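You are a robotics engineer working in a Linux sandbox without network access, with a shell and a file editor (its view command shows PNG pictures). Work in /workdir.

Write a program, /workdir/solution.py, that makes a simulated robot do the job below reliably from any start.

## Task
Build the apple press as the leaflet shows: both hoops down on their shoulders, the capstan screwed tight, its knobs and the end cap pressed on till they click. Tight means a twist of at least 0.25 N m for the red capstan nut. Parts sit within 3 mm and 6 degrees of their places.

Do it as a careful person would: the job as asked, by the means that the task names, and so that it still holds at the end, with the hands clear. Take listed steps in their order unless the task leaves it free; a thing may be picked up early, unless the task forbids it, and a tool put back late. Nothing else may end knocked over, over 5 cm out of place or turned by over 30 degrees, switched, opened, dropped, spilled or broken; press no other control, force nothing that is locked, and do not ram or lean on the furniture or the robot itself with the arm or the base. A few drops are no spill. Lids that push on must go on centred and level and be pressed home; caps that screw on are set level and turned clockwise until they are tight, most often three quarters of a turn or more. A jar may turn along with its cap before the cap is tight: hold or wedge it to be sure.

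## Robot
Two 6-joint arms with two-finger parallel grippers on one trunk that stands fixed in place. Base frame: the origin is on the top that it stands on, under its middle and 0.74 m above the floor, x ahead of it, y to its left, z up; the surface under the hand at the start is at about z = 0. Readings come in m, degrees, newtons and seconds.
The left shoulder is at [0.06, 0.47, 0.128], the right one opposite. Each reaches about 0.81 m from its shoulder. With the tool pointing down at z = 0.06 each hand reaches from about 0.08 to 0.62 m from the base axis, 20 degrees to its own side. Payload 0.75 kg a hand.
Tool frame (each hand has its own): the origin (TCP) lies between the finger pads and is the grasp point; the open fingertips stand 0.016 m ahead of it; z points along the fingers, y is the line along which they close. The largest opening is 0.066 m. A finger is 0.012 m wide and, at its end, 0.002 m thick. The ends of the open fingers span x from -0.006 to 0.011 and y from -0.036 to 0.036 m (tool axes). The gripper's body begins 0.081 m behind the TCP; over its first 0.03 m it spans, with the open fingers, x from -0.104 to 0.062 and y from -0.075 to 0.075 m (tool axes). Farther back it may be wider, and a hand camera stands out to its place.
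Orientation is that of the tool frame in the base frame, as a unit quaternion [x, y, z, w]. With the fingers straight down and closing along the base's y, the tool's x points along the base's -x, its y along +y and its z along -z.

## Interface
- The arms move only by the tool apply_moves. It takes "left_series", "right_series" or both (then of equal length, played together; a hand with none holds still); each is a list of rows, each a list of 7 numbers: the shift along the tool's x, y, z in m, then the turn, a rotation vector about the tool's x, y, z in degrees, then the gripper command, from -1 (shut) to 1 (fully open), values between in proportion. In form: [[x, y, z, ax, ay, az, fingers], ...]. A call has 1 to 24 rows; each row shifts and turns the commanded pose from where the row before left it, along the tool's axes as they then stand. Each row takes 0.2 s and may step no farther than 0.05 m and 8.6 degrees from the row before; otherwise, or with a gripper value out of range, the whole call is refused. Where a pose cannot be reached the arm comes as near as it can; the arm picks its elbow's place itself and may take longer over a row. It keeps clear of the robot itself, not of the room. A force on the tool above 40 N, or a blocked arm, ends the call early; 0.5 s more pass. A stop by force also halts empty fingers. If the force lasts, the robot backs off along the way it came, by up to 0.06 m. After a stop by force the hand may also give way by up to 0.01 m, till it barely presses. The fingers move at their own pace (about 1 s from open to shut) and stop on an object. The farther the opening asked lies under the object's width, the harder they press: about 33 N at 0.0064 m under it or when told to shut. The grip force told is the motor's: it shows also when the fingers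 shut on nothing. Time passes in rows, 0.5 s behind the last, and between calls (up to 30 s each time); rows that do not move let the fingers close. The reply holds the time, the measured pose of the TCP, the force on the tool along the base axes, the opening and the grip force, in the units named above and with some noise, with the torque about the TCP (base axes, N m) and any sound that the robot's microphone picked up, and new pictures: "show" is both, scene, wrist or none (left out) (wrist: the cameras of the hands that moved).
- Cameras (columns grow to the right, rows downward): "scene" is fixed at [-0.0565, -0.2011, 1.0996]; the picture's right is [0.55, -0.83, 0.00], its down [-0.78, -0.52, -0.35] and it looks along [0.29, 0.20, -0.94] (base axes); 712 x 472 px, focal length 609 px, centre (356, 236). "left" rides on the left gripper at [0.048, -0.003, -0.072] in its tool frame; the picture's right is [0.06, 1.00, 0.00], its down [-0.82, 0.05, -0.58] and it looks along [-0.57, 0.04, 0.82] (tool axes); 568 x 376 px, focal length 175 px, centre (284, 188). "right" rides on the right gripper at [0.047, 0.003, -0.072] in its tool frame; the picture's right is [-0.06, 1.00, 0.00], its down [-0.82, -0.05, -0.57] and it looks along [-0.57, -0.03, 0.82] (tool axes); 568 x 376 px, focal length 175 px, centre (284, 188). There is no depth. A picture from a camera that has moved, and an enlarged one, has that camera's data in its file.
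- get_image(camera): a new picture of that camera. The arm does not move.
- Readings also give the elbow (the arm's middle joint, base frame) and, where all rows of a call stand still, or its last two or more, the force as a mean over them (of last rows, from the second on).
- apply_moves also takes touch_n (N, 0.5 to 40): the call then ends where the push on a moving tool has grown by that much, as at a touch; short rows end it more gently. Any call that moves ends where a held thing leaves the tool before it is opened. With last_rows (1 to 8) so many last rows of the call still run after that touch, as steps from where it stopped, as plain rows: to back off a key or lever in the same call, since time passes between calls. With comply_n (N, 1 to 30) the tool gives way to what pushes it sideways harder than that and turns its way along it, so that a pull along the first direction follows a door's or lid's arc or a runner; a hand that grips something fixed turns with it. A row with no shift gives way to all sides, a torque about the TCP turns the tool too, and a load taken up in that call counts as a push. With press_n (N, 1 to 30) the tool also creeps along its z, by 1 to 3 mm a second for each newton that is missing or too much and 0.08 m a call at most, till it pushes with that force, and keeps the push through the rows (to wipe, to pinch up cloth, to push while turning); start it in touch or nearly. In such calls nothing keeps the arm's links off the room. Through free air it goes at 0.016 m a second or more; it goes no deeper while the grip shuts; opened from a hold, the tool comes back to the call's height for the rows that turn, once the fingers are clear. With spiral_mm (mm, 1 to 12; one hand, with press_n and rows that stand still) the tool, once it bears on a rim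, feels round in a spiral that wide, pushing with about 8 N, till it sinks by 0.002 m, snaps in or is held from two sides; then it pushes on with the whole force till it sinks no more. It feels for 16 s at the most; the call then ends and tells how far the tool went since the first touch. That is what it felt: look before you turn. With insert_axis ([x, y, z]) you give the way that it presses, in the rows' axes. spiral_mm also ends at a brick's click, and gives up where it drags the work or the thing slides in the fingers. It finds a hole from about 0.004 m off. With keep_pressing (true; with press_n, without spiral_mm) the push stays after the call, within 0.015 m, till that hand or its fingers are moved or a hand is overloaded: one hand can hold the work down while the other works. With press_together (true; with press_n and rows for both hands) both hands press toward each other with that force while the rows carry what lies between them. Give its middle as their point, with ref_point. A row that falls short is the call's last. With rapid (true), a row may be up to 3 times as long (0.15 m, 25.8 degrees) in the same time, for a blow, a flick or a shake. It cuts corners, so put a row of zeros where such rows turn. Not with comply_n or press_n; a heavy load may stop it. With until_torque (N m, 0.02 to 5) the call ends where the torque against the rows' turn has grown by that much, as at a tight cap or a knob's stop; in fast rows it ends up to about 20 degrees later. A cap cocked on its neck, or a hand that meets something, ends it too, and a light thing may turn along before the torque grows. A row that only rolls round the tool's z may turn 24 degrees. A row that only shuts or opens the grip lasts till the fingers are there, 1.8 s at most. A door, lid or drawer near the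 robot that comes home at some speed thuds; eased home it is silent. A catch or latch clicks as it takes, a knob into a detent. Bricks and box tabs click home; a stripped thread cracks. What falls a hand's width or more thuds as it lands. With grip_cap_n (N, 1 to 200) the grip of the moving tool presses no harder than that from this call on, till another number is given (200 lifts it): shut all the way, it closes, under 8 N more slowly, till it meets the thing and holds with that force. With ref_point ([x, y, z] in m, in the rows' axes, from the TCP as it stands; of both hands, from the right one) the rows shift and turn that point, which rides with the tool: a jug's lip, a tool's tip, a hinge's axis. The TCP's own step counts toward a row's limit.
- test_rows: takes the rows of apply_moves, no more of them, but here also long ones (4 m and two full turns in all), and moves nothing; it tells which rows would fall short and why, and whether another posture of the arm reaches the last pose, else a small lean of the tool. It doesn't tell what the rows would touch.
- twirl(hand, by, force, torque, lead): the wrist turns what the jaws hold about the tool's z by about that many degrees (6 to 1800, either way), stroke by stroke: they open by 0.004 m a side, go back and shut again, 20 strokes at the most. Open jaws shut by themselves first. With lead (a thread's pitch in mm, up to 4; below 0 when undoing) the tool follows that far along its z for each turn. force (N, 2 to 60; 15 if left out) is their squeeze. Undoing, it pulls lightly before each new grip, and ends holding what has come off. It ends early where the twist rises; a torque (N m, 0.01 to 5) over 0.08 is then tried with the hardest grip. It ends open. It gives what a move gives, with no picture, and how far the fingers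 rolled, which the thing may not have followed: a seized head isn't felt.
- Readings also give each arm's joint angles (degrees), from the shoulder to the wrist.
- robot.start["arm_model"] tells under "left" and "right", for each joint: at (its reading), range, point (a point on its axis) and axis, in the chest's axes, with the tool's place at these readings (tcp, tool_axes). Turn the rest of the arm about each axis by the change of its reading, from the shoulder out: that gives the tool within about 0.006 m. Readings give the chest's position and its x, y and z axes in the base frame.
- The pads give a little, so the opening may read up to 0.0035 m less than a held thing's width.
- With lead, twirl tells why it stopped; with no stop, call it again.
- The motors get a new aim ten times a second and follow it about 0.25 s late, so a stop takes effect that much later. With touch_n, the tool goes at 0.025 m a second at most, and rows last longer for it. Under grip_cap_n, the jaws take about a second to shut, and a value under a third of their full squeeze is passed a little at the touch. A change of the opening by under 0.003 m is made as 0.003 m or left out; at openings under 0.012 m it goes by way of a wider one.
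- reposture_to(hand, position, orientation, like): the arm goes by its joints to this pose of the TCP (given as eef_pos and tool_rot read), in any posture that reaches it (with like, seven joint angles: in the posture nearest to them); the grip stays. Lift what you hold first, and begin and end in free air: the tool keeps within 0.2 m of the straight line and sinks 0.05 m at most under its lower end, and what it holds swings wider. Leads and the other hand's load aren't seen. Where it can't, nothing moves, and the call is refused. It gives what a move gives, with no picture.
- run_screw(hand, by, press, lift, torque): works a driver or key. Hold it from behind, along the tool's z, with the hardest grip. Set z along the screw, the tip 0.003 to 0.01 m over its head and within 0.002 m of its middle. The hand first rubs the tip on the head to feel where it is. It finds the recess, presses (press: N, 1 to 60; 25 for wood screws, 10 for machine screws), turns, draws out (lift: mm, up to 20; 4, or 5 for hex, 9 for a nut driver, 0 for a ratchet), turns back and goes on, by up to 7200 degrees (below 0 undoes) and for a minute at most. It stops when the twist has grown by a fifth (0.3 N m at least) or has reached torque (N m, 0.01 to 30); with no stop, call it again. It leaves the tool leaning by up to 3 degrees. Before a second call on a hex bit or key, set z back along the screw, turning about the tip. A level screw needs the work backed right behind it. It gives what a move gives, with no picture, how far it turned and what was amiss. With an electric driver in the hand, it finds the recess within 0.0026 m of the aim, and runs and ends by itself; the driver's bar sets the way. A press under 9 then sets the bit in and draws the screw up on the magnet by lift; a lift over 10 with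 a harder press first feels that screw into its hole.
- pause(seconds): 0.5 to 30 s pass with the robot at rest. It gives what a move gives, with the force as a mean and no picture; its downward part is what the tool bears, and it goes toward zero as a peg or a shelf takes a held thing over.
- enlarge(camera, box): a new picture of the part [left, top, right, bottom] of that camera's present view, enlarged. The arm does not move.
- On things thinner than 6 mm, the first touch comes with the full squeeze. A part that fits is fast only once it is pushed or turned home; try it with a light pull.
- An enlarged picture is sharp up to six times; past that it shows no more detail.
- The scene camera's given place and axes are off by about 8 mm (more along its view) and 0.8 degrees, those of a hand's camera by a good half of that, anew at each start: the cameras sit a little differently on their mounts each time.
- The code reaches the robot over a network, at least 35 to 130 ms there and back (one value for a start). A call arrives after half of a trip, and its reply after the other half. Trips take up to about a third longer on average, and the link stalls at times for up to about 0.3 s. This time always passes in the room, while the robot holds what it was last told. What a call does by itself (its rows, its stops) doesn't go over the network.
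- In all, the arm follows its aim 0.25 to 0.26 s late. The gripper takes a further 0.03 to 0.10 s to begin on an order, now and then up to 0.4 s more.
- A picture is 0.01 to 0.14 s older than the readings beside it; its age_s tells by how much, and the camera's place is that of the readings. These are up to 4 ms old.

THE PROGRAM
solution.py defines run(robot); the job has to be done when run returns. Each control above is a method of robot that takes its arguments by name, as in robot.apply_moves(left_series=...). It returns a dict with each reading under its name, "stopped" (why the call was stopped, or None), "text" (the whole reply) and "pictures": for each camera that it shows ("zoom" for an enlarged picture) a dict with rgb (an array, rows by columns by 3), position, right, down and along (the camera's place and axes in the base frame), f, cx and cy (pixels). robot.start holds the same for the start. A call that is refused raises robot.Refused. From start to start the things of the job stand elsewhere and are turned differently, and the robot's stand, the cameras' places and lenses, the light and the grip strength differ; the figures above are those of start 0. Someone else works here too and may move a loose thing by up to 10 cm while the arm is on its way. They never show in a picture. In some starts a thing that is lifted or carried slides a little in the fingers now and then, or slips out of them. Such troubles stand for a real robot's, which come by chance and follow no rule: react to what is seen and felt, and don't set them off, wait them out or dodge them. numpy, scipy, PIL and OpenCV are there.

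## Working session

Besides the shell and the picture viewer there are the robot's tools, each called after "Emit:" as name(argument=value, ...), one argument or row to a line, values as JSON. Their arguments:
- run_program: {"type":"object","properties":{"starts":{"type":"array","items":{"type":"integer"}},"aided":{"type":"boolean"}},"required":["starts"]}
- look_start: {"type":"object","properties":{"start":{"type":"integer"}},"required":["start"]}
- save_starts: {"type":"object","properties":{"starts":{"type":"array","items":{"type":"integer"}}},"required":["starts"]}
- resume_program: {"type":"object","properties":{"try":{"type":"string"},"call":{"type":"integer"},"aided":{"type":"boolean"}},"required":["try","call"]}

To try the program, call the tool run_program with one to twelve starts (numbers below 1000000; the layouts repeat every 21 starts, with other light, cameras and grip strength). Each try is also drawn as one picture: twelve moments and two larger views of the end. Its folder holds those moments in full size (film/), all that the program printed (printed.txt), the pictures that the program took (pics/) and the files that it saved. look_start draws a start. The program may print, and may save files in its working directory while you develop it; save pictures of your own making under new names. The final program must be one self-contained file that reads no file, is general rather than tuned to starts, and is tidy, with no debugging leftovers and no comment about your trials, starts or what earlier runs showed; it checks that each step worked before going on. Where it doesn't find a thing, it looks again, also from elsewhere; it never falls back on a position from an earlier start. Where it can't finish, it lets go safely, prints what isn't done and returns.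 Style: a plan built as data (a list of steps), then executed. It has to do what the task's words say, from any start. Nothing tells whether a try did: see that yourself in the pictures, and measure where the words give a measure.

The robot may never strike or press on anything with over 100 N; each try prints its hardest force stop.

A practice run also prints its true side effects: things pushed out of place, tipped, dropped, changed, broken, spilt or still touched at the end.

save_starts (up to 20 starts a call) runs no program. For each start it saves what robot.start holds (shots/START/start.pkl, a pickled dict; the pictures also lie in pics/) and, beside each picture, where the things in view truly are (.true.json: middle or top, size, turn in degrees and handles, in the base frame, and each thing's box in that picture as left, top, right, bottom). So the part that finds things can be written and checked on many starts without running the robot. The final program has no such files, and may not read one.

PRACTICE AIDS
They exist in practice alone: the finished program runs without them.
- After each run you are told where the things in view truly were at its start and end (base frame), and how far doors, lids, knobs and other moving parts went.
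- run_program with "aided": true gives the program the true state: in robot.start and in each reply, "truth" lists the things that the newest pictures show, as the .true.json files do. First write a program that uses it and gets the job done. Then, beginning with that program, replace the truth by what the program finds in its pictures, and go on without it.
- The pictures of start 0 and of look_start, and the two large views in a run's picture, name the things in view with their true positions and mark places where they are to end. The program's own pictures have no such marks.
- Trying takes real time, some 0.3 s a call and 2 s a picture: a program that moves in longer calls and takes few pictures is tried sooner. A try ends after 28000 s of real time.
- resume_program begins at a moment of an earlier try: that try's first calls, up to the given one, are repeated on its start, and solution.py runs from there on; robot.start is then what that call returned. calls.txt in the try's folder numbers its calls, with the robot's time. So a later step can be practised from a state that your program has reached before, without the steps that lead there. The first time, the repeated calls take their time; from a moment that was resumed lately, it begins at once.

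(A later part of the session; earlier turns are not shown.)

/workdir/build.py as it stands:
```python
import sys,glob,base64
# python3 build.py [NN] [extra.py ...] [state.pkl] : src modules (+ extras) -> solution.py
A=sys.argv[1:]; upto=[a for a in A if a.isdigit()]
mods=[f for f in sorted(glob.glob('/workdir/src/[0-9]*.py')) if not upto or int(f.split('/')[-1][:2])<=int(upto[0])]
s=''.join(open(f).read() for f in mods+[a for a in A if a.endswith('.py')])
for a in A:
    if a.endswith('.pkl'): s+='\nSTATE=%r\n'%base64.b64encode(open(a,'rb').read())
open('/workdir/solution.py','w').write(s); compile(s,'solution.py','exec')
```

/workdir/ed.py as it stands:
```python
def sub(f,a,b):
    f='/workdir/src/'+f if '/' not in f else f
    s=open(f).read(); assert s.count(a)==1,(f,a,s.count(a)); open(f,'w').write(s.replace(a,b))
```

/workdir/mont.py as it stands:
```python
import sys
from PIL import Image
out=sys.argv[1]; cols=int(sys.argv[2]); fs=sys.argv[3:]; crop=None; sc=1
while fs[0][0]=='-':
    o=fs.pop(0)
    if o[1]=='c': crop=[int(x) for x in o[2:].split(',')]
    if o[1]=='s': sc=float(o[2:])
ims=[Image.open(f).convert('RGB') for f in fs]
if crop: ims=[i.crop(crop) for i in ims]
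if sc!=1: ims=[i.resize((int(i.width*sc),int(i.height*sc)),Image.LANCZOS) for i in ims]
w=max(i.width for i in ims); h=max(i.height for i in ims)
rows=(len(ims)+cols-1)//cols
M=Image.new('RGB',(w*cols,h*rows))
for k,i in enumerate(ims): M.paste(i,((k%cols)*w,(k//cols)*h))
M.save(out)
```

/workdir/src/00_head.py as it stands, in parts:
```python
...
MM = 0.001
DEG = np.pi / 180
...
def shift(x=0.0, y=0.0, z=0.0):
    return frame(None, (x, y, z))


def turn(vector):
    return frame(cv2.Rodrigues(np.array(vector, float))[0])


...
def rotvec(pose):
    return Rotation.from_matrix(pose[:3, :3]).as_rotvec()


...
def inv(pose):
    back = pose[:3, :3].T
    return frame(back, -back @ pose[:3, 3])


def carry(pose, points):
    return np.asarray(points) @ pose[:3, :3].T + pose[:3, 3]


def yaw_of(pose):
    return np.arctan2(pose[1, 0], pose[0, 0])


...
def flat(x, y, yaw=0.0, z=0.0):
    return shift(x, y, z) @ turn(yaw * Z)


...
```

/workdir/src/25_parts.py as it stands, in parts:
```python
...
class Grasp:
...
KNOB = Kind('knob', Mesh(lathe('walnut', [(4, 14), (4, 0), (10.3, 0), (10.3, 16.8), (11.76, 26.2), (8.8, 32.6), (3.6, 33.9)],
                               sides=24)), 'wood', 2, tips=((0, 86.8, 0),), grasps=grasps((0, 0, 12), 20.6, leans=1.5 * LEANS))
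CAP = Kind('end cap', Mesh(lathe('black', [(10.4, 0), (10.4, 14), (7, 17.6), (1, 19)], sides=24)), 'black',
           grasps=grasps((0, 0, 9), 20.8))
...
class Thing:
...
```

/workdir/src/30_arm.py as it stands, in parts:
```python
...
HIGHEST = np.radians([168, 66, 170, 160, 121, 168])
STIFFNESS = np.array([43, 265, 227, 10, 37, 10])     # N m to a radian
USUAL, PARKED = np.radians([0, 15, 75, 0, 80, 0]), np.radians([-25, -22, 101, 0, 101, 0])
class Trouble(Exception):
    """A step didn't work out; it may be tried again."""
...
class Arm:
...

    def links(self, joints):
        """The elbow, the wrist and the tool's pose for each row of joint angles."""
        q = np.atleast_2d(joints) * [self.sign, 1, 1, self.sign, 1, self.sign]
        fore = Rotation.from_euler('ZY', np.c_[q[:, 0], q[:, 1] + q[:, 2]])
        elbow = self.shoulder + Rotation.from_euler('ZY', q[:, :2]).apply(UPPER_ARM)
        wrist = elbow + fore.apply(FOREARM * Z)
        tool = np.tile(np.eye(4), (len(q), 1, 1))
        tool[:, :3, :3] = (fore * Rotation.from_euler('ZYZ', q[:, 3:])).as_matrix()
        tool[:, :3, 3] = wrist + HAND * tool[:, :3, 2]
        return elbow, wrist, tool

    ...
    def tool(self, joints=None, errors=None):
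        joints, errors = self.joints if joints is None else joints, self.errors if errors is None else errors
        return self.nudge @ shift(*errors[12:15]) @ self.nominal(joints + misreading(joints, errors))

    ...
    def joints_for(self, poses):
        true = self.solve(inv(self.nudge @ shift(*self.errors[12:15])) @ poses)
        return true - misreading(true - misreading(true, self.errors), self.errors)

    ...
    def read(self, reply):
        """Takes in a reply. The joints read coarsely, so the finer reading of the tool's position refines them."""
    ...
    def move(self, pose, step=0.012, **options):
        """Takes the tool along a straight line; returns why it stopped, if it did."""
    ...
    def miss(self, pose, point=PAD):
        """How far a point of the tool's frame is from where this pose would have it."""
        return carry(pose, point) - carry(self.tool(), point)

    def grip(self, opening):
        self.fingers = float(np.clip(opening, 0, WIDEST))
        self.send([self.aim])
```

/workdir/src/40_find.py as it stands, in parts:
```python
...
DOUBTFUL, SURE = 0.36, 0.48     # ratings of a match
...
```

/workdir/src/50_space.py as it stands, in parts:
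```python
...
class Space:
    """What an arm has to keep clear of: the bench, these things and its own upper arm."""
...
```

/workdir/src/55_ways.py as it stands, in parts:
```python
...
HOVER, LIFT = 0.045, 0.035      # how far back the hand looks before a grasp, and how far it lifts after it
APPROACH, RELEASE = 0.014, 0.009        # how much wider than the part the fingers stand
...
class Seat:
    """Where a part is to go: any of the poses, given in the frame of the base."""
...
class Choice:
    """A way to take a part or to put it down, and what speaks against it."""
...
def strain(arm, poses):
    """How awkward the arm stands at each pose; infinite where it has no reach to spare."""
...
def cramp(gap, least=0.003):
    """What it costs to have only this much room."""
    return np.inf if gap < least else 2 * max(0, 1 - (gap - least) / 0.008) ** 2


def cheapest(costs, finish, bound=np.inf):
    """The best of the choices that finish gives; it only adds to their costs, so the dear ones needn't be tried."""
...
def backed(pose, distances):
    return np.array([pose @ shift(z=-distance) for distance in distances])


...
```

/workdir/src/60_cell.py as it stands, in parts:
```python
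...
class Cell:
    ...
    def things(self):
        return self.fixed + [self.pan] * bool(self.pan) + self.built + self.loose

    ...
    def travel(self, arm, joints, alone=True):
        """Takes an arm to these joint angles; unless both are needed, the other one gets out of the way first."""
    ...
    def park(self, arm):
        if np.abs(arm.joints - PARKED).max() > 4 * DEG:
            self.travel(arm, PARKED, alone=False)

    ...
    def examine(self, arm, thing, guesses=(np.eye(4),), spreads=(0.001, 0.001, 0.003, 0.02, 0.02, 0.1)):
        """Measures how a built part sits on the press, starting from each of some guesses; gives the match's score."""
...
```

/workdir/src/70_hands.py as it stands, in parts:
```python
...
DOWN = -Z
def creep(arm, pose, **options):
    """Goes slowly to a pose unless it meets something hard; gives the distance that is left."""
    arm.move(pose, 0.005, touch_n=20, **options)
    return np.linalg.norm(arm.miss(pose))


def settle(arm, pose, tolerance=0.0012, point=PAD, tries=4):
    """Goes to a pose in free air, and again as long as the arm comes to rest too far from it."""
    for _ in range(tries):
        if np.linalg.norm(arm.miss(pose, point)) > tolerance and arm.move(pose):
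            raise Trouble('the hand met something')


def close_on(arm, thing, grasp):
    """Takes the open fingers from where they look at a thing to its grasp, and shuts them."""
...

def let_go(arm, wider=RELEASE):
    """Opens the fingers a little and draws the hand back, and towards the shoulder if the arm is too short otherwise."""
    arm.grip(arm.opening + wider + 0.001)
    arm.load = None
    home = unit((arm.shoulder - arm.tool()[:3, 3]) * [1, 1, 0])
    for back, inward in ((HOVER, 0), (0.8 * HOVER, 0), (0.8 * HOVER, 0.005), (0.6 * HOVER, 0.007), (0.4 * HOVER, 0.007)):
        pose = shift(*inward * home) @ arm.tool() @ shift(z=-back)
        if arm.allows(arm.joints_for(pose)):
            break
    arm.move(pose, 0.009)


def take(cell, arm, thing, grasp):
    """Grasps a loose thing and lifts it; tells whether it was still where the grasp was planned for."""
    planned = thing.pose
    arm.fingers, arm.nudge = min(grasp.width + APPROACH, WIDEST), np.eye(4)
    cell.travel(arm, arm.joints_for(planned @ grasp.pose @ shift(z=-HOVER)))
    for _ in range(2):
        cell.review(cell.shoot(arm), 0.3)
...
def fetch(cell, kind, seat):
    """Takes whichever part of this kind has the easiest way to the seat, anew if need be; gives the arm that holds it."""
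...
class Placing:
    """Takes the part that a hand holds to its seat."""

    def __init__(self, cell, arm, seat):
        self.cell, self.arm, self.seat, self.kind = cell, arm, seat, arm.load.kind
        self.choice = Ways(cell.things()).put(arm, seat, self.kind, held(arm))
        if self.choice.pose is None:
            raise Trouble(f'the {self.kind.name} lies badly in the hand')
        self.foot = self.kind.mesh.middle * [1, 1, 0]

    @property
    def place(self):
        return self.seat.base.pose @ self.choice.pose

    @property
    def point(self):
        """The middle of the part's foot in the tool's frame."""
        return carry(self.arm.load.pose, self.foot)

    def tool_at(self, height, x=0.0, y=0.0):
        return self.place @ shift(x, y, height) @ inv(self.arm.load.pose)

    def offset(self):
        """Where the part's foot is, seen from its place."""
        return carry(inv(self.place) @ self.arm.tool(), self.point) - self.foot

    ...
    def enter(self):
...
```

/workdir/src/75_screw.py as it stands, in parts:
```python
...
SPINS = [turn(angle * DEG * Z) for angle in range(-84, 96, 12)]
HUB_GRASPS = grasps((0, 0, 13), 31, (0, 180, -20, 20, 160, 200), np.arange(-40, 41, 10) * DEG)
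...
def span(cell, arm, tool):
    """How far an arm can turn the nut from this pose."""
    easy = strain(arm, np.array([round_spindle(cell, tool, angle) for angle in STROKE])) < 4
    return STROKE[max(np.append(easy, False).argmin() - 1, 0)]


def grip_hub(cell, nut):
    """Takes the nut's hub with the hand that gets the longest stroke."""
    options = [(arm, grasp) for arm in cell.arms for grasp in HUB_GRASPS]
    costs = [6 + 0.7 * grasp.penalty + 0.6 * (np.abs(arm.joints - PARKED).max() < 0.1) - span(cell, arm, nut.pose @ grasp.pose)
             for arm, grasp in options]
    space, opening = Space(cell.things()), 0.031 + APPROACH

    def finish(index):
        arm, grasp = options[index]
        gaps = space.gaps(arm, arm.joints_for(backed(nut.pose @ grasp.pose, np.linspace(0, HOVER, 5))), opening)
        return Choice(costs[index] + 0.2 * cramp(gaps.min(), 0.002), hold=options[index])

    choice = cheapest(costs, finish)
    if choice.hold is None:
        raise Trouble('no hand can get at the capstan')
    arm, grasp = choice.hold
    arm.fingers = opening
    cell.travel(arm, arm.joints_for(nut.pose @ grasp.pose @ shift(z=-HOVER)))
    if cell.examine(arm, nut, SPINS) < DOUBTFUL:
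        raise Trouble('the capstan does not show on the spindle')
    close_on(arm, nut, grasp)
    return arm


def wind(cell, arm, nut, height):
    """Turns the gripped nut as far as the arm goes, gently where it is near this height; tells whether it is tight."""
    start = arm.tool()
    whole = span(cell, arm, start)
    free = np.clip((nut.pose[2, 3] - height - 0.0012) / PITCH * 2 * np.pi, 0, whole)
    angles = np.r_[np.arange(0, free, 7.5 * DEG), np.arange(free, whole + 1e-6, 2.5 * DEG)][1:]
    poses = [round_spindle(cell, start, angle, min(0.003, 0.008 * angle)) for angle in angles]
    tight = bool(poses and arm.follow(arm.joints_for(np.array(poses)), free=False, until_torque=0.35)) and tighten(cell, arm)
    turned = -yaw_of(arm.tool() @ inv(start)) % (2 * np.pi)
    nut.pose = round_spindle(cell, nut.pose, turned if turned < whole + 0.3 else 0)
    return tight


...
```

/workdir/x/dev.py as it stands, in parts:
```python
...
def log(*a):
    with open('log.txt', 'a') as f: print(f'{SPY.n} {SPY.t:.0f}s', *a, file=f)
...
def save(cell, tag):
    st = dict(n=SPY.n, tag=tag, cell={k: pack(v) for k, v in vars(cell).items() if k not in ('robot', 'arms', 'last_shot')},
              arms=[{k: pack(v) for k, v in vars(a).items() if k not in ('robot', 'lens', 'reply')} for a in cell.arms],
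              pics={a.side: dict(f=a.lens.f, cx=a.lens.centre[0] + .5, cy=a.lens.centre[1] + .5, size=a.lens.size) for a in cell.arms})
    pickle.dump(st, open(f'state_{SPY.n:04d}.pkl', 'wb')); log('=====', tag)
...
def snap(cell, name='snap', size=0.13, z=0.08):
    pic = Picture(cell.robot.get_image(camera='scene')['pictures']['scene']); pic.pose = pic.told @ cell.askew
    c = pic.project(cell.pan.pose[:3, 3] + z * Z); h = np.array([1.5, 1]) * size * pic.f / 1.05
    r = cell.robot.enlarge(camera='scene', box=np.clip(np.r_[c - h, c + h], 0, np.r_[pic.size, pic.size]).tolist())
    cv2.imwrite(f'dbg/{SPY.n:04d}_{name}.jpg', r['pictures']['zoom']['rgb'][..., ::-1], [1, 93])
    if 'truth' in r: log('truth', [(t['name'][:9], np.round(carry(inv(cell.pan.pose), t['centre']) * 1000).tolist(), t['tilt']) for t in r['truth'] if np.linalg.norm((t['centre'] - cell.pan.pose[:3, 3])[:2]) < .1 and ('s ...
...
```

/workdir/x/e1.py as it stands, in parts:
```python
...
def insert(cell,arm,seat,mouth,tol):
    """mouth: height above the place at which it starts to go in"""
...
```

```bash
cd /workdir; tail -22 runs/030_start0/log.txt | grep -v "  miss" | cut -c1-260; grep -n -iE "click|sound|heard" runs/0*/calls.txt runs/0*/log.txt | head; sed -n '738,742p' runs/030_start0/calls.txt; cd runs/030_start0/dbg; python3 /workdir/mont.py /tmp/m.png 3 0732_sight.jpg 0741_sight.jpg 0743_sight.jpg 0745_sight.jpg 0751_sight.jpg 0755_examine.jpg 0757_snap.jpg 0774_sight.jpg 0785_gauge.jpg; ls
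```

```text
783 1398s down 0 [-0.15 -0.32 -0.21] tilt [0.02 0.6  0.07] drop 0.0 grip at [ 8.88 -0.19 14.02] z [-0.87  0.01 -0.5 ]
784 1400s   apply r n=6  p=[285.1   0.4 164. ] F=[ 2.84  2.24 13.65] T=[-0.06 -0.3   0.05] o=19.7 stops so far: 2, the hardest at 55 N
784 1400s lean 5 [ 1.65  0.53 -2.22] tilt [-0.35 -1.41 -0.36] drop 0.0 grip at [10.17  0.69 12.31] z [-0.85  0.02 -0.53]
785 1400s gauge knob 0.46 [2.52 0.16 0.31][0.   1.84 0.01]
785 1400s sight capstan 0.57 tool moved [ 2.72 -0.69 -1.23] [-0.25  0.25  0.07] thing [-0.3   0.08] -0.4
785 1400s seen [-3.4   0.81 -1.58] tilt [-0.01  0.27  0.08] drop 0.0 grip at [ 7.05  0.8  11.09] z [-0.85  0.01 -0.53]
786 1402s   apply r n=6  p=[279.9   2.4 148.9] F=[ 7.67  6.45 14.15] T=[ 0.09 -0.42  0.26] o=17.4 stops so far: 2, the hardest at 55 N
786 1402s lean 10 [  3.38   0.84 -17.99] tilt [-0.22 -6.3  -0.64] drop 0.0 grip at [12.31  0.75 -4.22] z [-0.78  0.02 -0.62]
787 1402s gauge knob 0.13 [0. 0. 0.][0. 0. 0.]
787 1402s Traceback (most recent call last):
  File "solution.py", line 1966, in run
    experiment(opening(robot))
    ~~~~~~~~~~^^^^^^^^^^^^^^^^
  File "solution.py", line 1980, in experiment
    arm.lean(p.point,f*DOWN); note(p,f'lean {f}'); click='click' in arm.reply['text']; p.look(.002,(.5,2)); note(p,'seen')
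                                                                                       ~~~~~~^^^^^^^^^^^^^
  File "solution.py", line 1684, in look
    raise Trouble(f'the {self.kind.name} does not show in the hand')
<run_path>.Trouble: the knob does not show in the hand

787 1402s cpu 8.051298529
runs/030_start0/log.txt:223:    arm.lean(p.point,f*DOWN); note(p,f'lean {f}'); click='click' in arm.reply['text']; p.look(.002,(.5,2)); note(p,'seen')
738 1327.6 s apply_moves
739 1328.8 s apply_moves
740 1330.8 s apply_moves
741 1330.9 s enlarge
742 1332.9 s apply_moves
0715_examine.jpg
0715_sight.jpg
0721_review.jpg
0722_sight.jpg
0728_gauge.jpg
0730_gauge.jpg
0730_sight.jpg
0732_gauge.jpg
0732_sight.jpg
0741_gauge.jpg
0741_sight.jpg
0743_gauge.jpg
0743_sight.jpg
0745_gauge.jpg
0745_sight.jpg
0747_gauge.jpg
0747_sight.jpg
0749_gauge.jpg
0749_sight.jpg
0751_gauge.jpg
0751_sight.jpg
0755_examine.jpg
0755_sight.jpg
0757_snap.jpg
0763_review.jpg
0764_sight.jpg
0770_gauge.jpg
0772_gauge.jpg
0772_sight.jpg
0774_gauge.jpg
0774_sight.jpg
0785_gauge.jpg
0785_sight.jpg
0787_gauge.jpg
```

View /tmp/m.png

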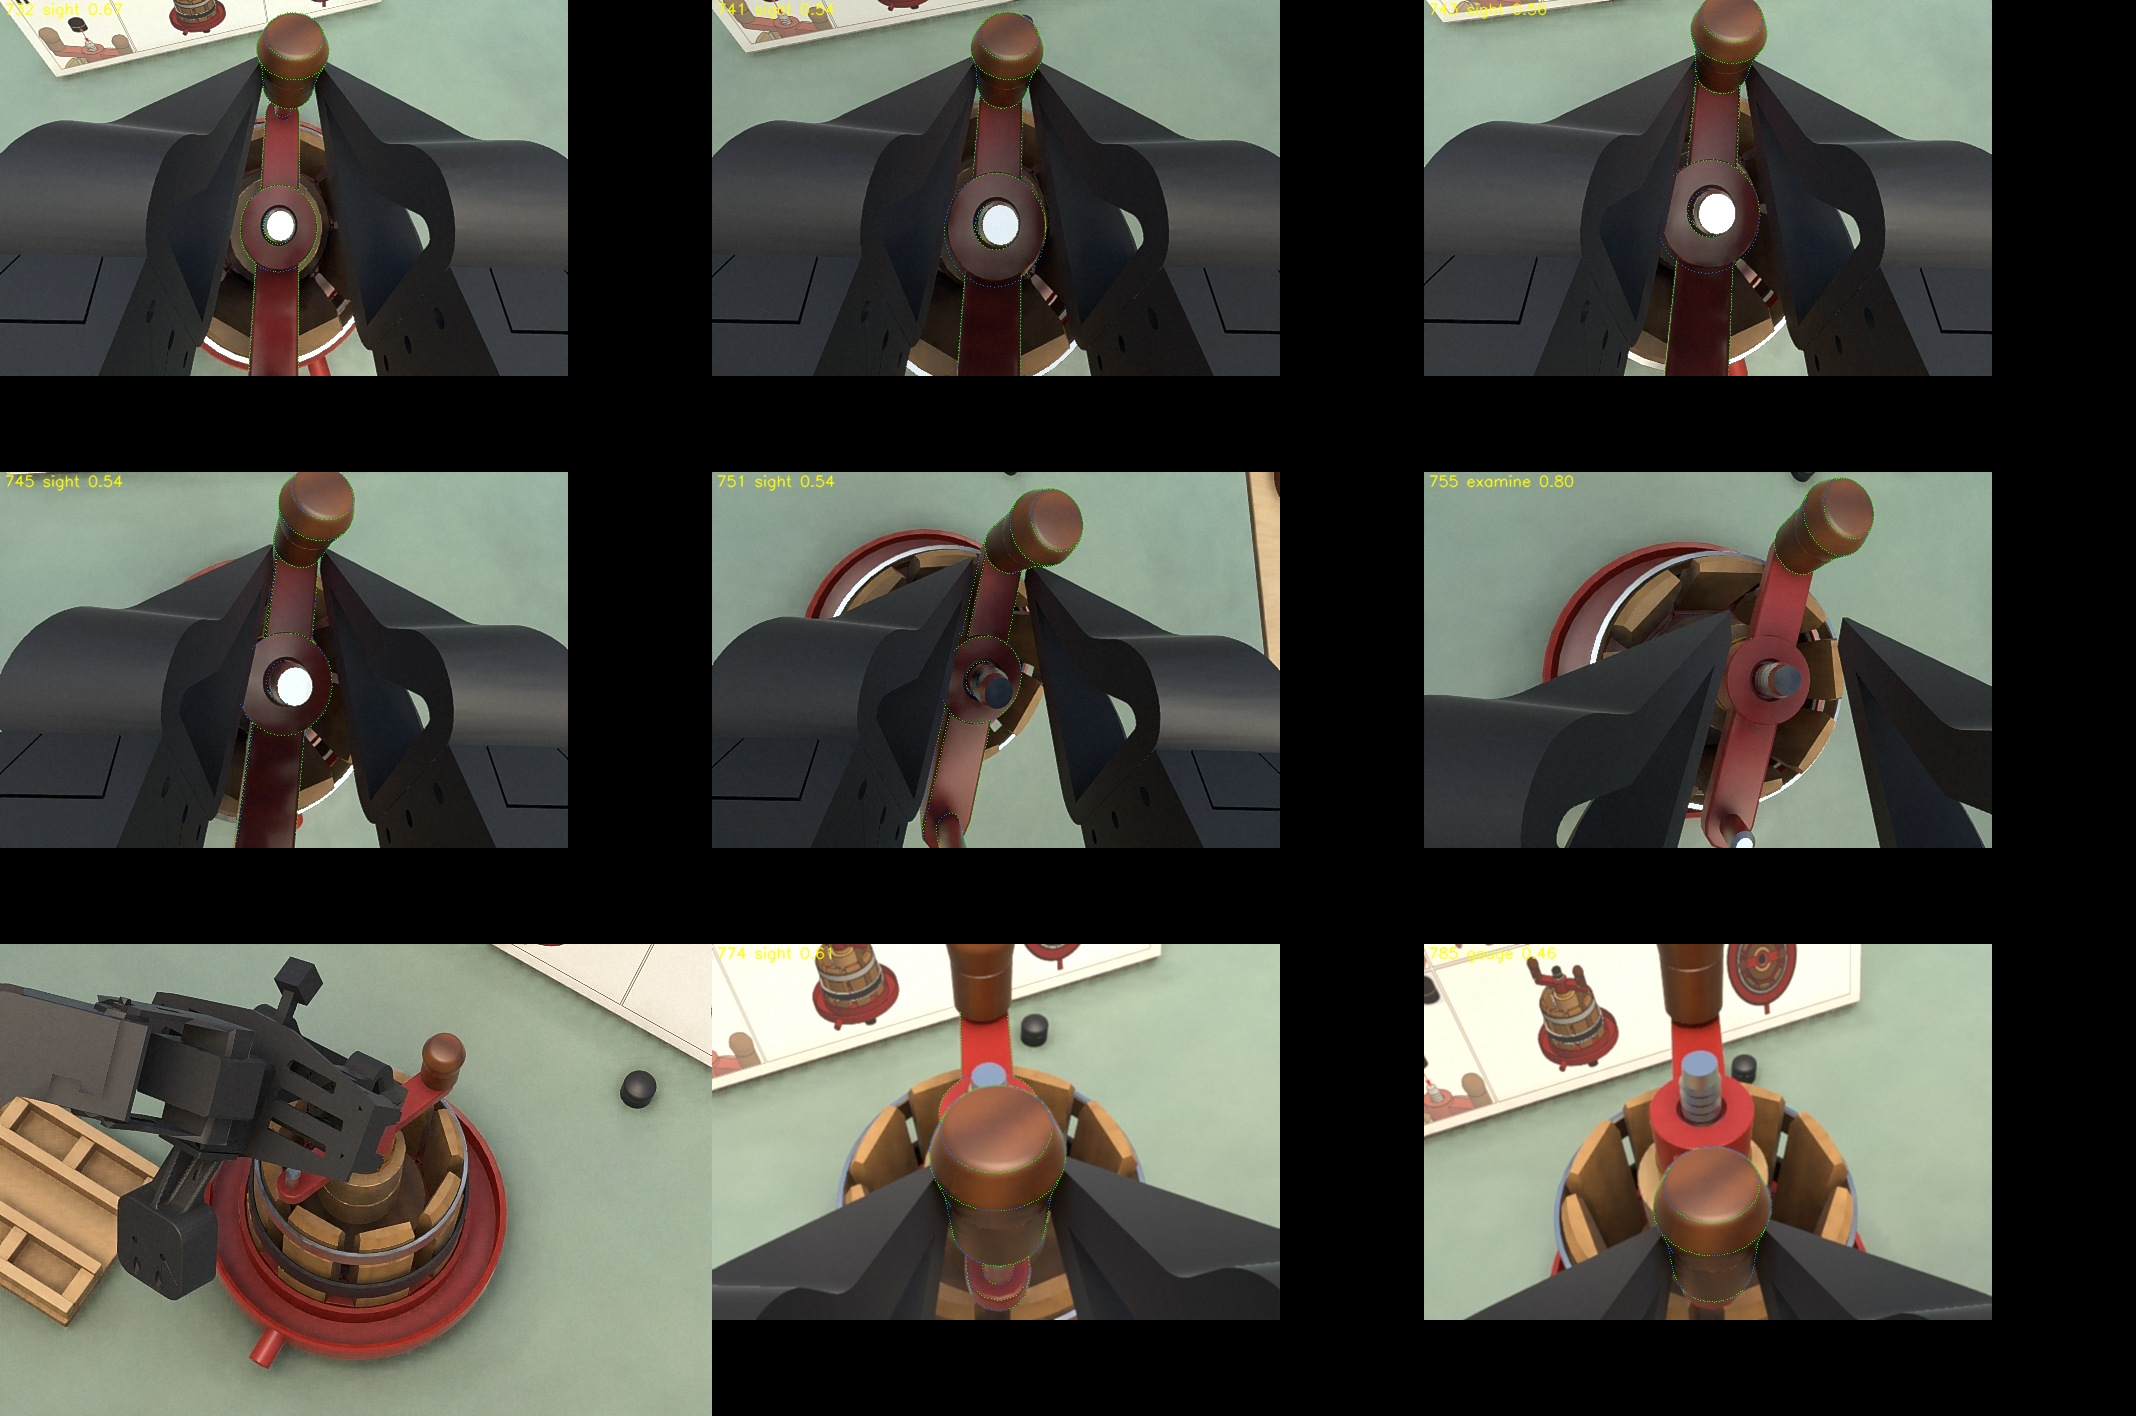

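```bash
cd /workdir; python3 - <<'E'
import numpy as np
np.set_printoptions(precision=2,suppress=True,linewidth=200)
d=np.loadtxt('runs/030_start0/kp.txt')
for r in d:
    if 736<=r[0]<=746 or 781<=r[0]<=786 or 700<=r[0]<=711: print(int(r[0]),int(r[1]),np.degrees(r[2:8]).round(),np.degrees(r[8:14]),r[14:20])
E
```

```text
700 3 [57. 37. 49.  1. 93. 97.] [ 0.06  0.08 -0.2   0.25  0.23  2.69] [-0.07 -4.16 -2.37 -0.05  0.03 -0.53]
701 3 [57. 37. 49.  1. 93. 99.] [ 0.07  0.06 -0.15  0.22  0.2   2.69] [-0.05 -3.97 -2.34 -0.08 -0.07 -0.54]
702 3 [ 57.  37.  49.   0.  93. 100.] [ 0.08  0.04 -0.13  0.28  0.15  2.7 ] [-0.1  -3.35 -1.54 -0.07  0.33 -0.57]
703 3 [ 57.  37.  49.   0.  93. 102.] [-0.17  0.02 -0.09  0.33  0.04  3.  ] [ 0.16 -4.92 -3.12 -0.3  -0.36 -0.57]
704 3 [ 57.  37.  49.   0.  93. 103.] [-0.1  -0.   -0.06  0.31 -0.03  2.71] [ 0.18 -5.18 -3.21 -0.28 -0.3  -0.57]
705 3 [ 57.  37.  49.   0.  93. 104.] [-0.02 -0.04  0.01  0.3  -0.14  3.11] [-0.1  -4.4  -2.18 -0.39  0.26 -0.57]
706 3 [ 57.  37.  49.   0.  93. 106.] [-0.   -0.11  0.03  0.28 -0.17  2.81] [-0.16 -3.35 -1.41 -0.47  0.42 -0.61]
707 3 [ 57.  37.  49.   0.  93. 107.] [ 0.04 -0.36  0.07  0.27 -0.19  3.02] [ 0.22 -4.9  -3.47 -0.16 -0.71 -0.58]
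708 3 [ 57.  37.  49.   0.  93. 109.] [ 0.1  -0.69 -0.02  0.25 -0.11  2.93] [ 0.09 -4.07 -3.18  0.04 -0.64 -0.61]
709 3 [ 57.  37.  49.   0.  92. 110.] [ 0.13  0.02 -0.08  0.24 -0.05  3.13] [-0.09 -4.69 -2.76 -0.37  0.01 -0.65]
710 3 [ 57.  37.  49.   0.  92. 112.] [ 0.23 -0.   -0.05  0.21 -0.06  3.34] [-0.25 -5.27 -3.43 -0.41 -0.44 -0.61]
711 3 [ 57.  37.  49.   0.  93. 113.] [ 0.24 -0.   -0.04  0.14 -0.11  3.04] [-0.17 -3.49 -1.55 -0.37  0.37 -0.64]
736 0 [ 68.  26.  82. -59.  47. -95.] [-0.11 -1.73 -0.03 -0.81  0.    0.5 ] [ 0.43  0.17 -1.55 -0.38 -1.14 -0.05]
737 0 [ 67.  26.  82. -60.  47. -95.] [-0.4  -0.1  -0.13 -0.62 -0.14  0.44] [-0.12 -2.4  -1.59 -0.51  0.05 -0.02]
738 0 [ 67.  26.  82. -60.  47. -94.] [-0.31 -0.18 -0.09 -0.78 -0.12  0.47] [ 0.39 -1.41 -1.29 -0.34 -0.26 -0.02]
739 0 [ 67.  26.  82. -61.  47. -93.] [-0.04 -0.25  0.1  -0.98 -0.36  0.5 ] [ 0.03 -1.04 -1.02 -0.31 -0.18 -0.05]
740 0 [ 67.  26.  83. -59.  46. -93.] [ 0.06  0.49  0.25  1.56  0.34 -0.1 ] [-0.64 -4.95 -4.4  -1.59 -0.57 -0.1 ]
742 0 [ 67.  26.  82. -54.  46. -94.] [0.33 1.23 1.2  2.07 0.59 0.29] [-0.7  -8.14 -7.04 -2.56 -1.11 -0.36]
744 0 [ 66.  26.  81. -48.  45. -95.] [0.92 1.94 2.   3.84 0.94 1.43] [ -1.93 -11.47 -10.26  -3.84  -2.25  -1.07]
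746 0 [ 65.  25.  80. -39.  45. -97.] [1.71 2.91 2.89 5.06 2.14 1.72] [ -2.81 -16.07 -15.38  -4.99  -4.36  -1.4 ]
781 1 [ 83.  39.  61. -57.  95. -75.] [-0.28 -0.49 -0.57 -0.27  0.21  0.17] [-0.19 -0.33  0.25  0.03  0.45  0.03]
782 1 [ 83.  39.  61. -56.  95. -75.] [-0.26 -0.6  -0.06 -0.44 -0.04  0.62] [-0.23 -0.6  -0.45 -0.36 -0.1  -0.05]
783 1 [ 83.  39.  61. -57.  95. -74.] [-0.23 -0.67 -0.29  0.03  0.03  0.27] [ 1.47 -2.27 -1.9  -0.77 -0.48 -0.05]
784 1 [ 83.  39.  61. -55.  94. -74.] [ 0.32  0.4   0.17  2.87 -0.01  0.06] [-0.78 -6.64 -3.95 -2.87  0.07  0.01]
786 1 [ 82.  39.  61. -49.  93. -74.] [1.   0.7  0.86 3.37 0.95 0.16] [-1.95 -7.05 -5.21 -3.6  -1.21  0.01]
```

```bash
cd /workdir; python3 - <<'E'
from ed import sub
sub('30_arm.py',"STIFFNESS = np.array([43, 265, 227, 10, 37, 10]) ","STIFFNESS = np.array([90, 250, 260, 50, 100, 35]) ")
E
cat > src/72_push.py <<'E'


# ---------------------------------------------------------------- pushing home

TIP, SPREAD = np.array([3.3, 0, 14.7]) * MM, 0.006      # the fingers' ends, and how far apart they stand to push


def station(cell, options, costs, opening, but=None):
    """Takes the hand that is best for it to just behind one of the options, which are pairs of an arm and a pose."""
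    space = Space([thing for thing in cell.things() if thing is not but])

    def finish(index):
        arm, pose = options[index]
        gaps = space.gaps(arm, arm.joints_for(backed(pose, np.linspace(0.002, HOVER, 5))), opening)
        return Choice(costs[index] + 0.2 * cramp(gaps.min(), 0.001) + 0.6 * arm.parked, hold=options[index])

    choice = cheapest(costs, finish)
    if choice.hold is None:
        raise Trouble('no hand can get at the press')
    arm, pose = choice.hold
    arm.fingers = opening
    cell.travel(arm, arm.joints_for(pose @ shift(z=-HOVER)))
    return arm, pose


def push(cell, thing, spot, forces):
    """Pushes down on a spot of a built part with each of the forces in turn; tells whether a click ended that."""
    options, costs = [], []
    for arm, spin, lean in itertools.product(cell.arms, np.arange(0, 360, 30) * DEG, np.arange(-40, 41, 10) * DEG):
        corner = TIP + np.clip(lean / (20 * DEG), -1, 1) * 0.004 * X
        options.append((arm, shift(*carry(thing.pose, spot)) @ turn(spin * Z) @ turn((np.pi - lean) * Y) @ shift(*-corner)))
        costs.append(strain(arm, backed(options[-1][1], (0, HOVER))).max() + 4 * lean ** 2)
    arm, pose = station(cell, options, costs, SPREAD, thing)
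    pose = shift(*-carry(thing.pose, spot)) @ pose
    cell.examine(arm, thing)
    pose = shift(*carry(thing.pose, spot)) @ pose
    settle(arm, shift(z=0.006) @ pose, 0.001)
    creep(arm, shift(z=-0.003) @ pose, free=False)
    clicked = False
    for force in forces:
        if not clicked and np.linalg.norm(arm.force) < 34 and np.linalg.norm(arm.miss(pose)) < 0.012:
            arm.lean(TIP, force * DOWN)
            clicked = 'click' in arm.reply['text']
    arm.lean(TIP, 0 * DOWN, rows=2)
    draw_back(arm)
    return clicked
E
python3 - <<'E'
from ed import sub
sub('70_hands.py','''def let_go(arm, wider=RELEASE):
    """Opens the fingers a little and draws the hand back, and towards the shoulder if the arm is too short otherwise."""
    arm.grip(arm.opening + wider + 0.001)
    arm.load = None
    home''','''def draw_back(arm):
    """Draws the hand back along its fingers, and towards the shoulder if the arm is too short otherwise."""
    home''')
sub('70_hands.py','''    arm.move(pose, 0.009)

''','''    arm.move(pose, 0.009)


def let_go(arm, wider=RELEASE):
    arm.grip(arm.opening + wider + 0.001)
    arm.load = None
    draw_back(arm)

''')
sub('30_arm.py','''    def links(self, joints):''','''    @property
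    def parked(self):
        return np.abs(self.joints - PARKED).max() < 4 * DEG

    def links(self, joints):''')
sub('60_cell.py',"if np.abs(arm.joints - PARKED).max() > 4 * DEG:","if not arm.parked:")
s=open('/workdir/src/75_screw.py').read()
a=s.index('    options = [(arm, grasp)'); b=s.index('def wind')
s=s[:a]+'''    holds = list(itertools.product(cell.arms, HUB_GRASPS))
    options = [(arm, nut.pose @ grasp.pose) for arm, grasp in holds]
    costs = [6 + 0.7 * grasp.penalty - span(cell, arm, nut.pose @ grasp.pose) for arm, grasp in holds]
    arm, pose = station(cell, options, costs, 0.031 + APPROACH)
    grasp = Grasp(inv(nut.pose) @ pose, 0.031)
    if cell.examine(arm, nut, SPINS) < DOUBTFUL:
        raise Trouble('the capstan does not show on the spindle')
    close_on(arm, nut, grasp)
    return arm


'''+s[b:]
open('/workdir/src/75_screw.py','w').write(s)
E
python3 - <<'E'
import sys; sys.path.insert(0,'/workdir')
exec(''.join(open('/workdir/src/'+f).read() for f in ('00_head.py',)))
for lean in (20,-20):
    T=turn((np.pi-lean*DEG)*Y); print(lean,carry(T,[[-1.9,0,14.7],[8.4,0,14.7]]))
E
cat > x/e11.py <<'E'
def note(p,tag): log(tag,p.offset()/MM,'tilt',rotvec(inv(p.place)@p.arm.tool()@p.arm.load.pose)/DEG,'drop',p.choice.drop,'grip at',carry(inv(p.place),p.arm.tool()[:3,3])/MM,'z',(inv(p.place)@p.arm.tool())[:3,2])
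def experiment(cell):
    nut=cell.built[-1]
    nut.pose=cell.pan.pose@flat(0,0,yaw_of(inv(cell.pan.pose)@nut.pose),.137)
    for kind,seat in [(KNOB,Seat(nut,shift(x,0,.0159)@KNOB.twins,.0161)) for x in (.0521,-.0521)]+[(CAP,Seat(cell.pan,shift(z=.158)@CAP.twins,.014))]:
        arm=fetch(cell,kind,seat); save(cell,'has '+kind.name)
        p=Placing(cell,arm,seat); p.enter(); note(p,'entered')
        arm.move(p.tool_at(0),.002,free=False); note(p,f'down')
        let_go(arm); t=Thing(kind,p.place); cell.built.append(t); cell.examine(arm,t); save(cell,kind.name+' on')
        log('click',push(cell,t,kind.height*Z,(8,12,16,20,24,28,32))); cell.examine(cell.arms[cell.arms[0].parked*1],t); save(cell,kind.name+' home')
    snap(cell)
E
ls runs/030_start0/*.pkl
```

```text
20 [[  6.81311209   0.         -13.16364325]
 [ -2.86572191   0.         -16.68645073]]
-20 [[ -3.24228013   0.         -14.4633198 ]
 [-12.92111412   0.         -10.94051232]]
runs/030_start0/state_0715.pkl
runs/030_start0/state_0728.pkl
runs/030_start0/state_0736.pkl
runs/030_start0/state_0757.pkl
runs/030_start0/state_0770.pkl
runs/030_start0/state_0780.pkl
```

```bash
cd /workdir; python3 build.py x/dev.py x/e11.py runs/030_start0/state_0715.pkl
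```

```text
(no output)
```

Emit:
resume_program(
  try="030_start0",
  call=715,
  aided=true,
)

```text
start 0: the program ran to its end; ended at 1500 s after 118 calls; force stops 0; side effects: none; picture: runs/031_start0/film.png
truly, at the start (base frame, m): red press pan middle [0.336, -0.022, 0.086], turned -89.0 degrees; oak stave middle [0.291, 0.377, 0.049], turned -13.0 degrees; oak stave middle [0.496, 0.286, 0.049], turned 32.0 degrees; oak stave middle [0.088, 0.23, 0.049], turned -15.0 degrees; oak stave middle [0.067, 0.296, 0.049], turned -106.0 degrees; oak stave middle [0.506, 0.059, 0.049], turned -46.0 degrees; oak stave middle [0.443, 0.221, 0.049], turned 20.0 degrees; oak stave middle [0.437, 0.367, 0.049], turned -173.0 degrees; oak stave middle [0.089, 0.177, 0.049], turned 21.0 degrees; steel drain plate middle [0.392, -0.188, 0.009], turned -73.0 degrees; black hoop middle [0.193, -0.344, 0.009], turned -8.0 degrees; silver hoop middle [0.601, 0.279, 0.007], turned 1.0 degrees; wooden press plate middle [0.164, 0.034, 0.014], turned -90.0 degrees; round beech block middle [0.399, 0.153, 0.014], turned -130.0 degrees; round beech block middle [0.52, 0.153, 0.014], turned 174.0 degrees; brass thrust washer middle [0.316, -0.403, 0.005], turned -103.0 degrees
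truly, at the end (base frame, m): red press pan middle [0.336, -0.022, 0.086], turned -89.0 degrees; oak stave middle [0.403, -0.022, 0.075], turned -89.0 degrees; oak stave middle [0.291, -0.022, 0.075], turned 91.0 degrees; oak stave middle [0.347, -0.078, 0.075], turned -179.0 degrees; oak stave middle [0.386, 0.017, 0.075], turned -44.0 degrees; oak stave middle [0.346, 0.033, 0.075], turned 1.0 degrees; oak stave middle [0.308, -0.062, 0.075], turned 136.0 degrees; oak stave middle [0.307, 0.017, 0.075], turned 46.0 degrees; oak stave middle [0.387, -0.061, 0.075], turned -134.0 degrees; steel drain plate middle [0.347, -0.022, 0.035], turned -63.0 degrees; black hoop middle [0.346, -0.023, 0.067], turned -6.0 degrees; silver hoop middle [0.347, -0.021, 0.107], turned 16.0 degrees; wooden press plate middle [0.347, -0.023, 0.058], turned -122.0 degrees; round beech block middle [0.347, -0.021, 0.114], turned -161.0 degrees; round beech block middle [0.346, -0.022, 0.086], turned 153.0 degrees; brass thrust washer middle [0.347, -0.022, 0.132], turned -126.0 degrees
```

```bash
cd /workdir; grep -v "  miss" runs/031_start0/log.txt | cut -c1-230 | awk '/entered/{p=1} /home/{print; p=0} p'
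```

```text
736 1325s entered [0.93 0.48 9.92] tilt [ 0.05  0.09 -0.04] drop 0.0 grip at [10.86  0.41 23.87] z [-0.87 -0.   -0.5 ]
737 1326s   apply l n=5  p=[399.8 -15.5 163.6] F=[ 0.  -0.4  2.8] T=[0.03 0.07 0.05] o=20.0 
737 1326s down [0.59 0.72 0.74] tilt [ 0.13  0.07 -0.21] drop 0.0 grip at [10.51  0.6  14.69] z [-0.87  0.   -0.5 ]
738 1327s   apply l n=1  p=[399.6 -15.5 161.9] F=[-0.58  0.43  1.39] T=[-0.03 -0.03  0.02] o=29.9 
739 1330s   apply l n=9  p=[361.   -3.1 182.6] F=[-1.2  1.7 -1. ] T=[-0.07  0.04  0.01] o=29.9 
740 1330s sight pan 0.75 tool moved [ 0.64 -0.29  3.11] [ 0.13  0.72 -0.03] thing [-0.28  0.16] 0.2
740 1330s examine knob 0.78 moved [0.27 0.24 0.75][-0.25 -0.03  0.44] at [ 48.31 -18.71 153.65][ -0.02  -0.36 159.3 ]
740 1330s ===== knob on
741 1336s   apply l n=24  p=[390.4 512.  267.4] F=[ 4.1 -1.2  0.7] T=[ 0.09 -0.05 -0.03] o=29.9 
742 1339s   apply l n=12  p=[274.2 571.3 285.9] F=[1.2 2.2 1.1] T=[-0.03  0.04 -0.08] o=29.9 
743 1344s   apply r n=22  p=[388.9 -49.7 247.1] F=[3.3 2.5 0.2] T=[-0.02  0.06  0.  ] o=7.0 
744 1344s sight pan 0.66 tool moved [-0.16  0.58  1.13] [-0.07 -0.46 -0.07] thing [ 0.07 -0.21] 0.3
744 1344s examine knob 0.71 moved [-0.02 -0.13  0.16][ 0.62 -0.09  0.59] at [ 48.21 -18.64 153.81][  0.26   0.48 159.59]
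745 1346s   apply r n=7  p=[396.1 -37.2 210.9] F=[3.1 3.2 1.5] T=[-0.04  0.02  0.01] o=7.0 
746 1348s   apply r n=4  p=[394.9 -36.7 212.1] F=[-1.  -0.9 -0.1] T=[0.06 0.01 0.02] o=7.0 
747 1348s   apply r n=2 {'touch_n': 20} p=[396.1 -37.  207. ] F=[5.4 5.4 4.3] T=[-0.05  0.06  0.06] o=7.0 
748 1350s   apply r n=6  p=[395.9 -37.5 206.6] F=[-0.9  -1.06  9.88] T=[-0.03  0.05  0.03] o=7.0 
749 1352s   apply r n=6  p=[395.1 -38.3 205.9] F=[-2.82 -3.   13.81] T=[-0.01  0.04  0.05] o=7.0 
750 1354s   apply r n=6  p=[395.9 -37.7 205.3] F=[ 1.1   1.82 18.74] T=[-0.07  0.07 -0.03] o=7.0 heard: snap
751 1356s   apply r n=6  p=[396.  -37.7 205.3] F=[-0.61 -0.9  21.94] T=[-0.05  0.1   0.02] o=7.0 
752 1358s   apply r n=6  p=[396.  -37.7 205.2] F=[-1.23 -0.73 24.97] T=[0.02 0.09 0.02] o=7.0 
753 1360s   apply r n=6  p=[396.  -37.7 205.2] F=[-2.08 -2.02 27.64] T=[ 0.03 -0.06 -0.04] o=7.0 
754 1362s   apply r n=6  p=[396.1 -37.7 205.1] F=[ 0.   -0.28 34.28] T=[ 0.01 -0.01  0.03] o=7.0 
755 1363s   apply r n=4  p=[395.8 -37.6 205.8] F=[1.03 1.72 3.67] T=[-0.01 -0.05  0.  ] o=7.2 
756 1365s   apply r n=9  p=[389.3 -50.9 247.9] F=[4.  5.2 2.6] T=[-0.04  0.06  0.05] o=7.0 
756 1365s click False
757 1365s sight pan 0.70 tool moved [ 0.18  0.16 -0.54] [-0.11 -0.08  0.07] thing [-0.08 -0.16] -0.5
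757 1365s examine knob 0.72 moved [ 0.09  0.06 -1.13][ 0.17  0.08 -0.68] at [ 48.34 -18.09 152.68][  0.18   0.74 159.42]
757 1365s ===== knob home
773 1396s entered [-0.73  0.92 11.72] tilt [ 0.02  0.14 -0.15] drop 0.0 grip at [ 7.47  0.99 26.11] z [-0.87 -0.   -0.5 ]
774 1398s   apply r n=6  p=[287.9   1.  167. ] F=[ 0.4 -0.2  2.3] T=[-0.09  0.    0.02] o=20.3 
774 1398s down [-0.72  0.3   1.22] tilt [ 0.14  0.15 -0.33] drop 0.0 grip at [ 7.48  0.31 15.62] z [-0.87  0.   -0.5 ]
775 1399s   apply r n=1  p=[287.6   1.4 163.7] F=[0.3  0.98 1.75] T=[-0.08 -0.03 -0.02] o=30.2 
776 1402s   apply r n=9  p=[251.4  14.8 187.1] F=[-0.1  3.5  0.9] T=[-0.07 -0.02 -0.01] o=30.2 
777 1402s sight pan 0.62 tool moved [-0.55  0.18  2.25] [ 0.08  0.74 -0.03] thing [ 0.24 -0.05] 0.2
777 1402s examine knob 0.55 moved [-0.36  0.17  1.67][0.1  0.59 0.25] at [-48.79  19.13 154.57][ -0.8    0.3  159.15]
777 1402s ===== knob on
778 1408s   apply r n=24  p=[294.   -6.3 248.5] F=[0.6 1.8 0.4] T=[-0.05  0.    0.03] o=6.4 
779 1408s sight pan 0.65 tool moved [ 0.47 -0.02 -0.71] [ 0.26 -0.07  0.06] thing [-0.21 -0.05] -0.3
779 1408s examine knob 0.53 moved [-0.6  -0.44 -0.13][ 0.35 -0.66  0.04] at [-47.98  19.1  154.44][  0.21   0.62 159.52]
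780 1410s   apply r n=7  p=[296.5   0.4 209. ] F=[ 0.3  1.7 -0.5] T=[-0.07  0.    0.  ] o=6.4 
781 1411s   apply r n=4  p=[298.5   1.6 209.2] F=[1.4 3.2 1.6] T=[-0.02  0.02 -0.01] o=6.4 
782 1413s   apply r n=4  p=[298.3   2.5 210.7] F=[2.4 4.6 2.1] T=[-0.01 -0.05 -0.01] o=6.4 
783 1414s   apply r n=2 {'touch_n': 20} p=[298.    1.1 205.2] F=[4.6 8.  3.1] T=[-0.02  0.04  0.06] o=6.4 
784 1416s   apply r n=6  p=[297.8   0.8 204.7] F=[ 0.71  1.27 12.27] T=[-0.11  0.04  0.01] o=6.4 
785 1417s   apply r n=6  p=[297.5  -0.3 204.2] F=[-1.71 -2.89 14.63] T=[-0.09  0.01 -0.02] o=6.4 
786 1419s   apply r n=6  p=[297.6  -0.4 204. ] F=[ 0.39  0.22 18.46] T=[-0.12  0.06  0.02] o=6.4 
787 1421s   apply r n=6  p=[297.9   0.3 203.6] F=[ 0.3   0.43 21.43] T=[ 0.03 -0.03  0.02] o=6.4 heard: snap
788 1423s   apply r n=6  p=[297.9   0.2 203.5] F=[-0.87 -1.68 25.71] T=[-0.14  0.01 -0.01] o=6.4 
789 1425s   apply r n=6  p=[298.1   0.5 203.5] F=[ 2.19  4.67 35.08] T=[-0.27  0.13  0.  ] o=6.4 
790 1426s   apply r n=4  p=[297.8   0.6 204. ] F=[ 0.24 -0.17  1.97] T=[-0.07 -0.01 -0.01] o=6.4 
791 1429s   apply r n=9  p=[294.4  -6.5 248.4] F=[1.6 3.8 1.1] T=[-0.04 -0.02 -0.01] o=6.4 
791 1429s click False
792 1429s sight pan 0.67 tool moved [-0.13 -0.09  0.03] [ 0.04  0.05 -0.01] thing [0.06 0.05] 0.1
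792 1429s examine knob 0.53 moved [-0.19  0.13 -1.67][ 0.14 -0.24  0.87] at [-47.9   18.9  152.77][  0.58   0.75 160.33]
792 1429s ===== knob home
810 1465s entered [2.93 0.19 8.91] tilt [-0.05 -0.28  0.55] drop 0.0 grip at [ 6.19  0.44 26.15] z [-0.01 -0.02 -1.  ]
811 1466s   apply r n=5  p=[342.  -17.8 182. ] F=[4.  7.  6.3] T=[-0.02  0.15  0.07] o=20.0 
811 1466s down [2.63 0.21 5.28] tilt [-0.39 -0.26  0.22] drop 0.0 grip at [ 5.89  0.54 22.53] z [-0.01 -0.02 -1.  ]
812 1467s   apply r n=1  p=[344.8 -18.8 177.6] F=[4.25 7.32 3.17] T=[-0.02  0.04  0.07] o=29.9 
813 1470s   apply r n=9  p=[343.4 -19.9 223.7] F=[-3.4 -6.2 -2.5] T=[ 0.   -0.04 -0.01] o=29.9 
814 1470s sight pan 0.73 tool moved [-0.55  0.13 -0.04] [-0.12 -0.22 -0.03] thing [ 0.24 -0.02] 0.2
814 1470s examine end cap 0.60 moved [ 2.34 -0.31  3.86][-0.    0.2   1.27] at [ -2.11   1.46 161.86][ -0.27   0.07 151.07]
814 1470s ===== end cap on
815 1474s   apply r n=18  p=[346.5 -24.5 240.9] F=[3.5 4.9 1.9] T=[-0.09  0.04  0.08] o=5.8 
816 1474s sight pan 0.62 tool moved [1.33 1.24 0.83] [-0.3   0.33 -0.02] thing [-0.59 -0.54] 0.0
816 1474s examine end cap 0.62 moved [-0.74 -0.99  0.07][-0.25  0.16 -0.28] at [ -0.39   2.52 161.93][ -0.56  -0.2  150.77]
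817 1477s   apply r n=7  p=[346.  -17.9 203.1] F=[-0.8 -2.3 -2.2] T=[ 0.02 -0.05  0.  ] o=5.8 
818 1478s   apply r n=4  p=[345.9 -18.6 204.3] F=[-2.6 -4.8 -1.1] T=[0.04 0.01 0.01] o=5.8 
819 1480s   apply r n=4  p=[347.4 -17.9 202.1] F=[-0.5  1.1 -0.2] T=[-0.06  0.05  0.01] o=5.8 
820 1481s   apply r n=4  p=[347.2 -17.6 201.9] F=[-2.9 -3.7 -1.9] T=[-0.04 -0.07 -0.02] o=5.8 
821 1482s   apply r n=2 {'touch_n': 20} p=[347.6 -16.9 199.1] F=[5.4 6.8 4.5] T=[-0.08  0.06  0.02] o=5.8 
822 1484s   apply r n=6  p=[347.6 -18.  197.9] F=[-1.46 -3.04 10.  ] T=[-0.11  0.04  0.  ] o=5.8 
823 1486s   apply r n=6  p=[347.5 -17.9 197.4] F=[ 0.74  1.49 17.12] T=[-0.19  0.09  0.03] o=5.8 heard: snap
824 1488s   apply r n=6  p=[347.5 -18.  197.4] F=[-0.95 -1.68 19.31] T=[-0.12 -0.04 -0.01] o=5.8 
825 1490s   apply r n=6  p=[347.4 -18.  197.3] F=[-0.12 -0.49 23.14] T=[-0.05 -0.08  0.  ] o=5.8 
826 1491s   apply r n=6  p=[347.4 -18.  197.3] F=[-1.56 -2.76 24.92] T=[-0.11  0.01  0.02] o=5.8 
827 1493s   apply r n=6  p=[347.4 -18.  197.2] F=[-2.52 -3.83 27.35] T=[-0.1  -0.1   0.05] o=5.8 
828 1495s   apply r n=6  p=[347.4 -18.1 197.2] F=[-0.99 -1.55 32.81] T=[-0.13  0.01  0.  ] o=6.1 
829 1496s   apply r n=4  p=[347.7 -17.  198.5] F=[-0.64 -0.83  0.1 ] T=[-0.05  0.04  0.  ] o=5.8 
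830 1499s   apply r n=9  p=[345.7 -23.7 242.2] F=[3.5 4.7 2.9] T=[-0.04  0.07  0.02] o=5.8 
830 1499s click False
831 1499s sight pan 0.64 tool moved [0.76 0.37 0.04] [-0.13  0.25 -0.01] thing [-0.34 -0.16] 0.0
831 1499s examine end cap 0.59 moved [-0.08 -0.44 -1.61][-0.27  0.17  0.21] at [  0.24   3.03 160.33][ -0.88  -0.49 150.96]
831 1499s ===== end cap home
```

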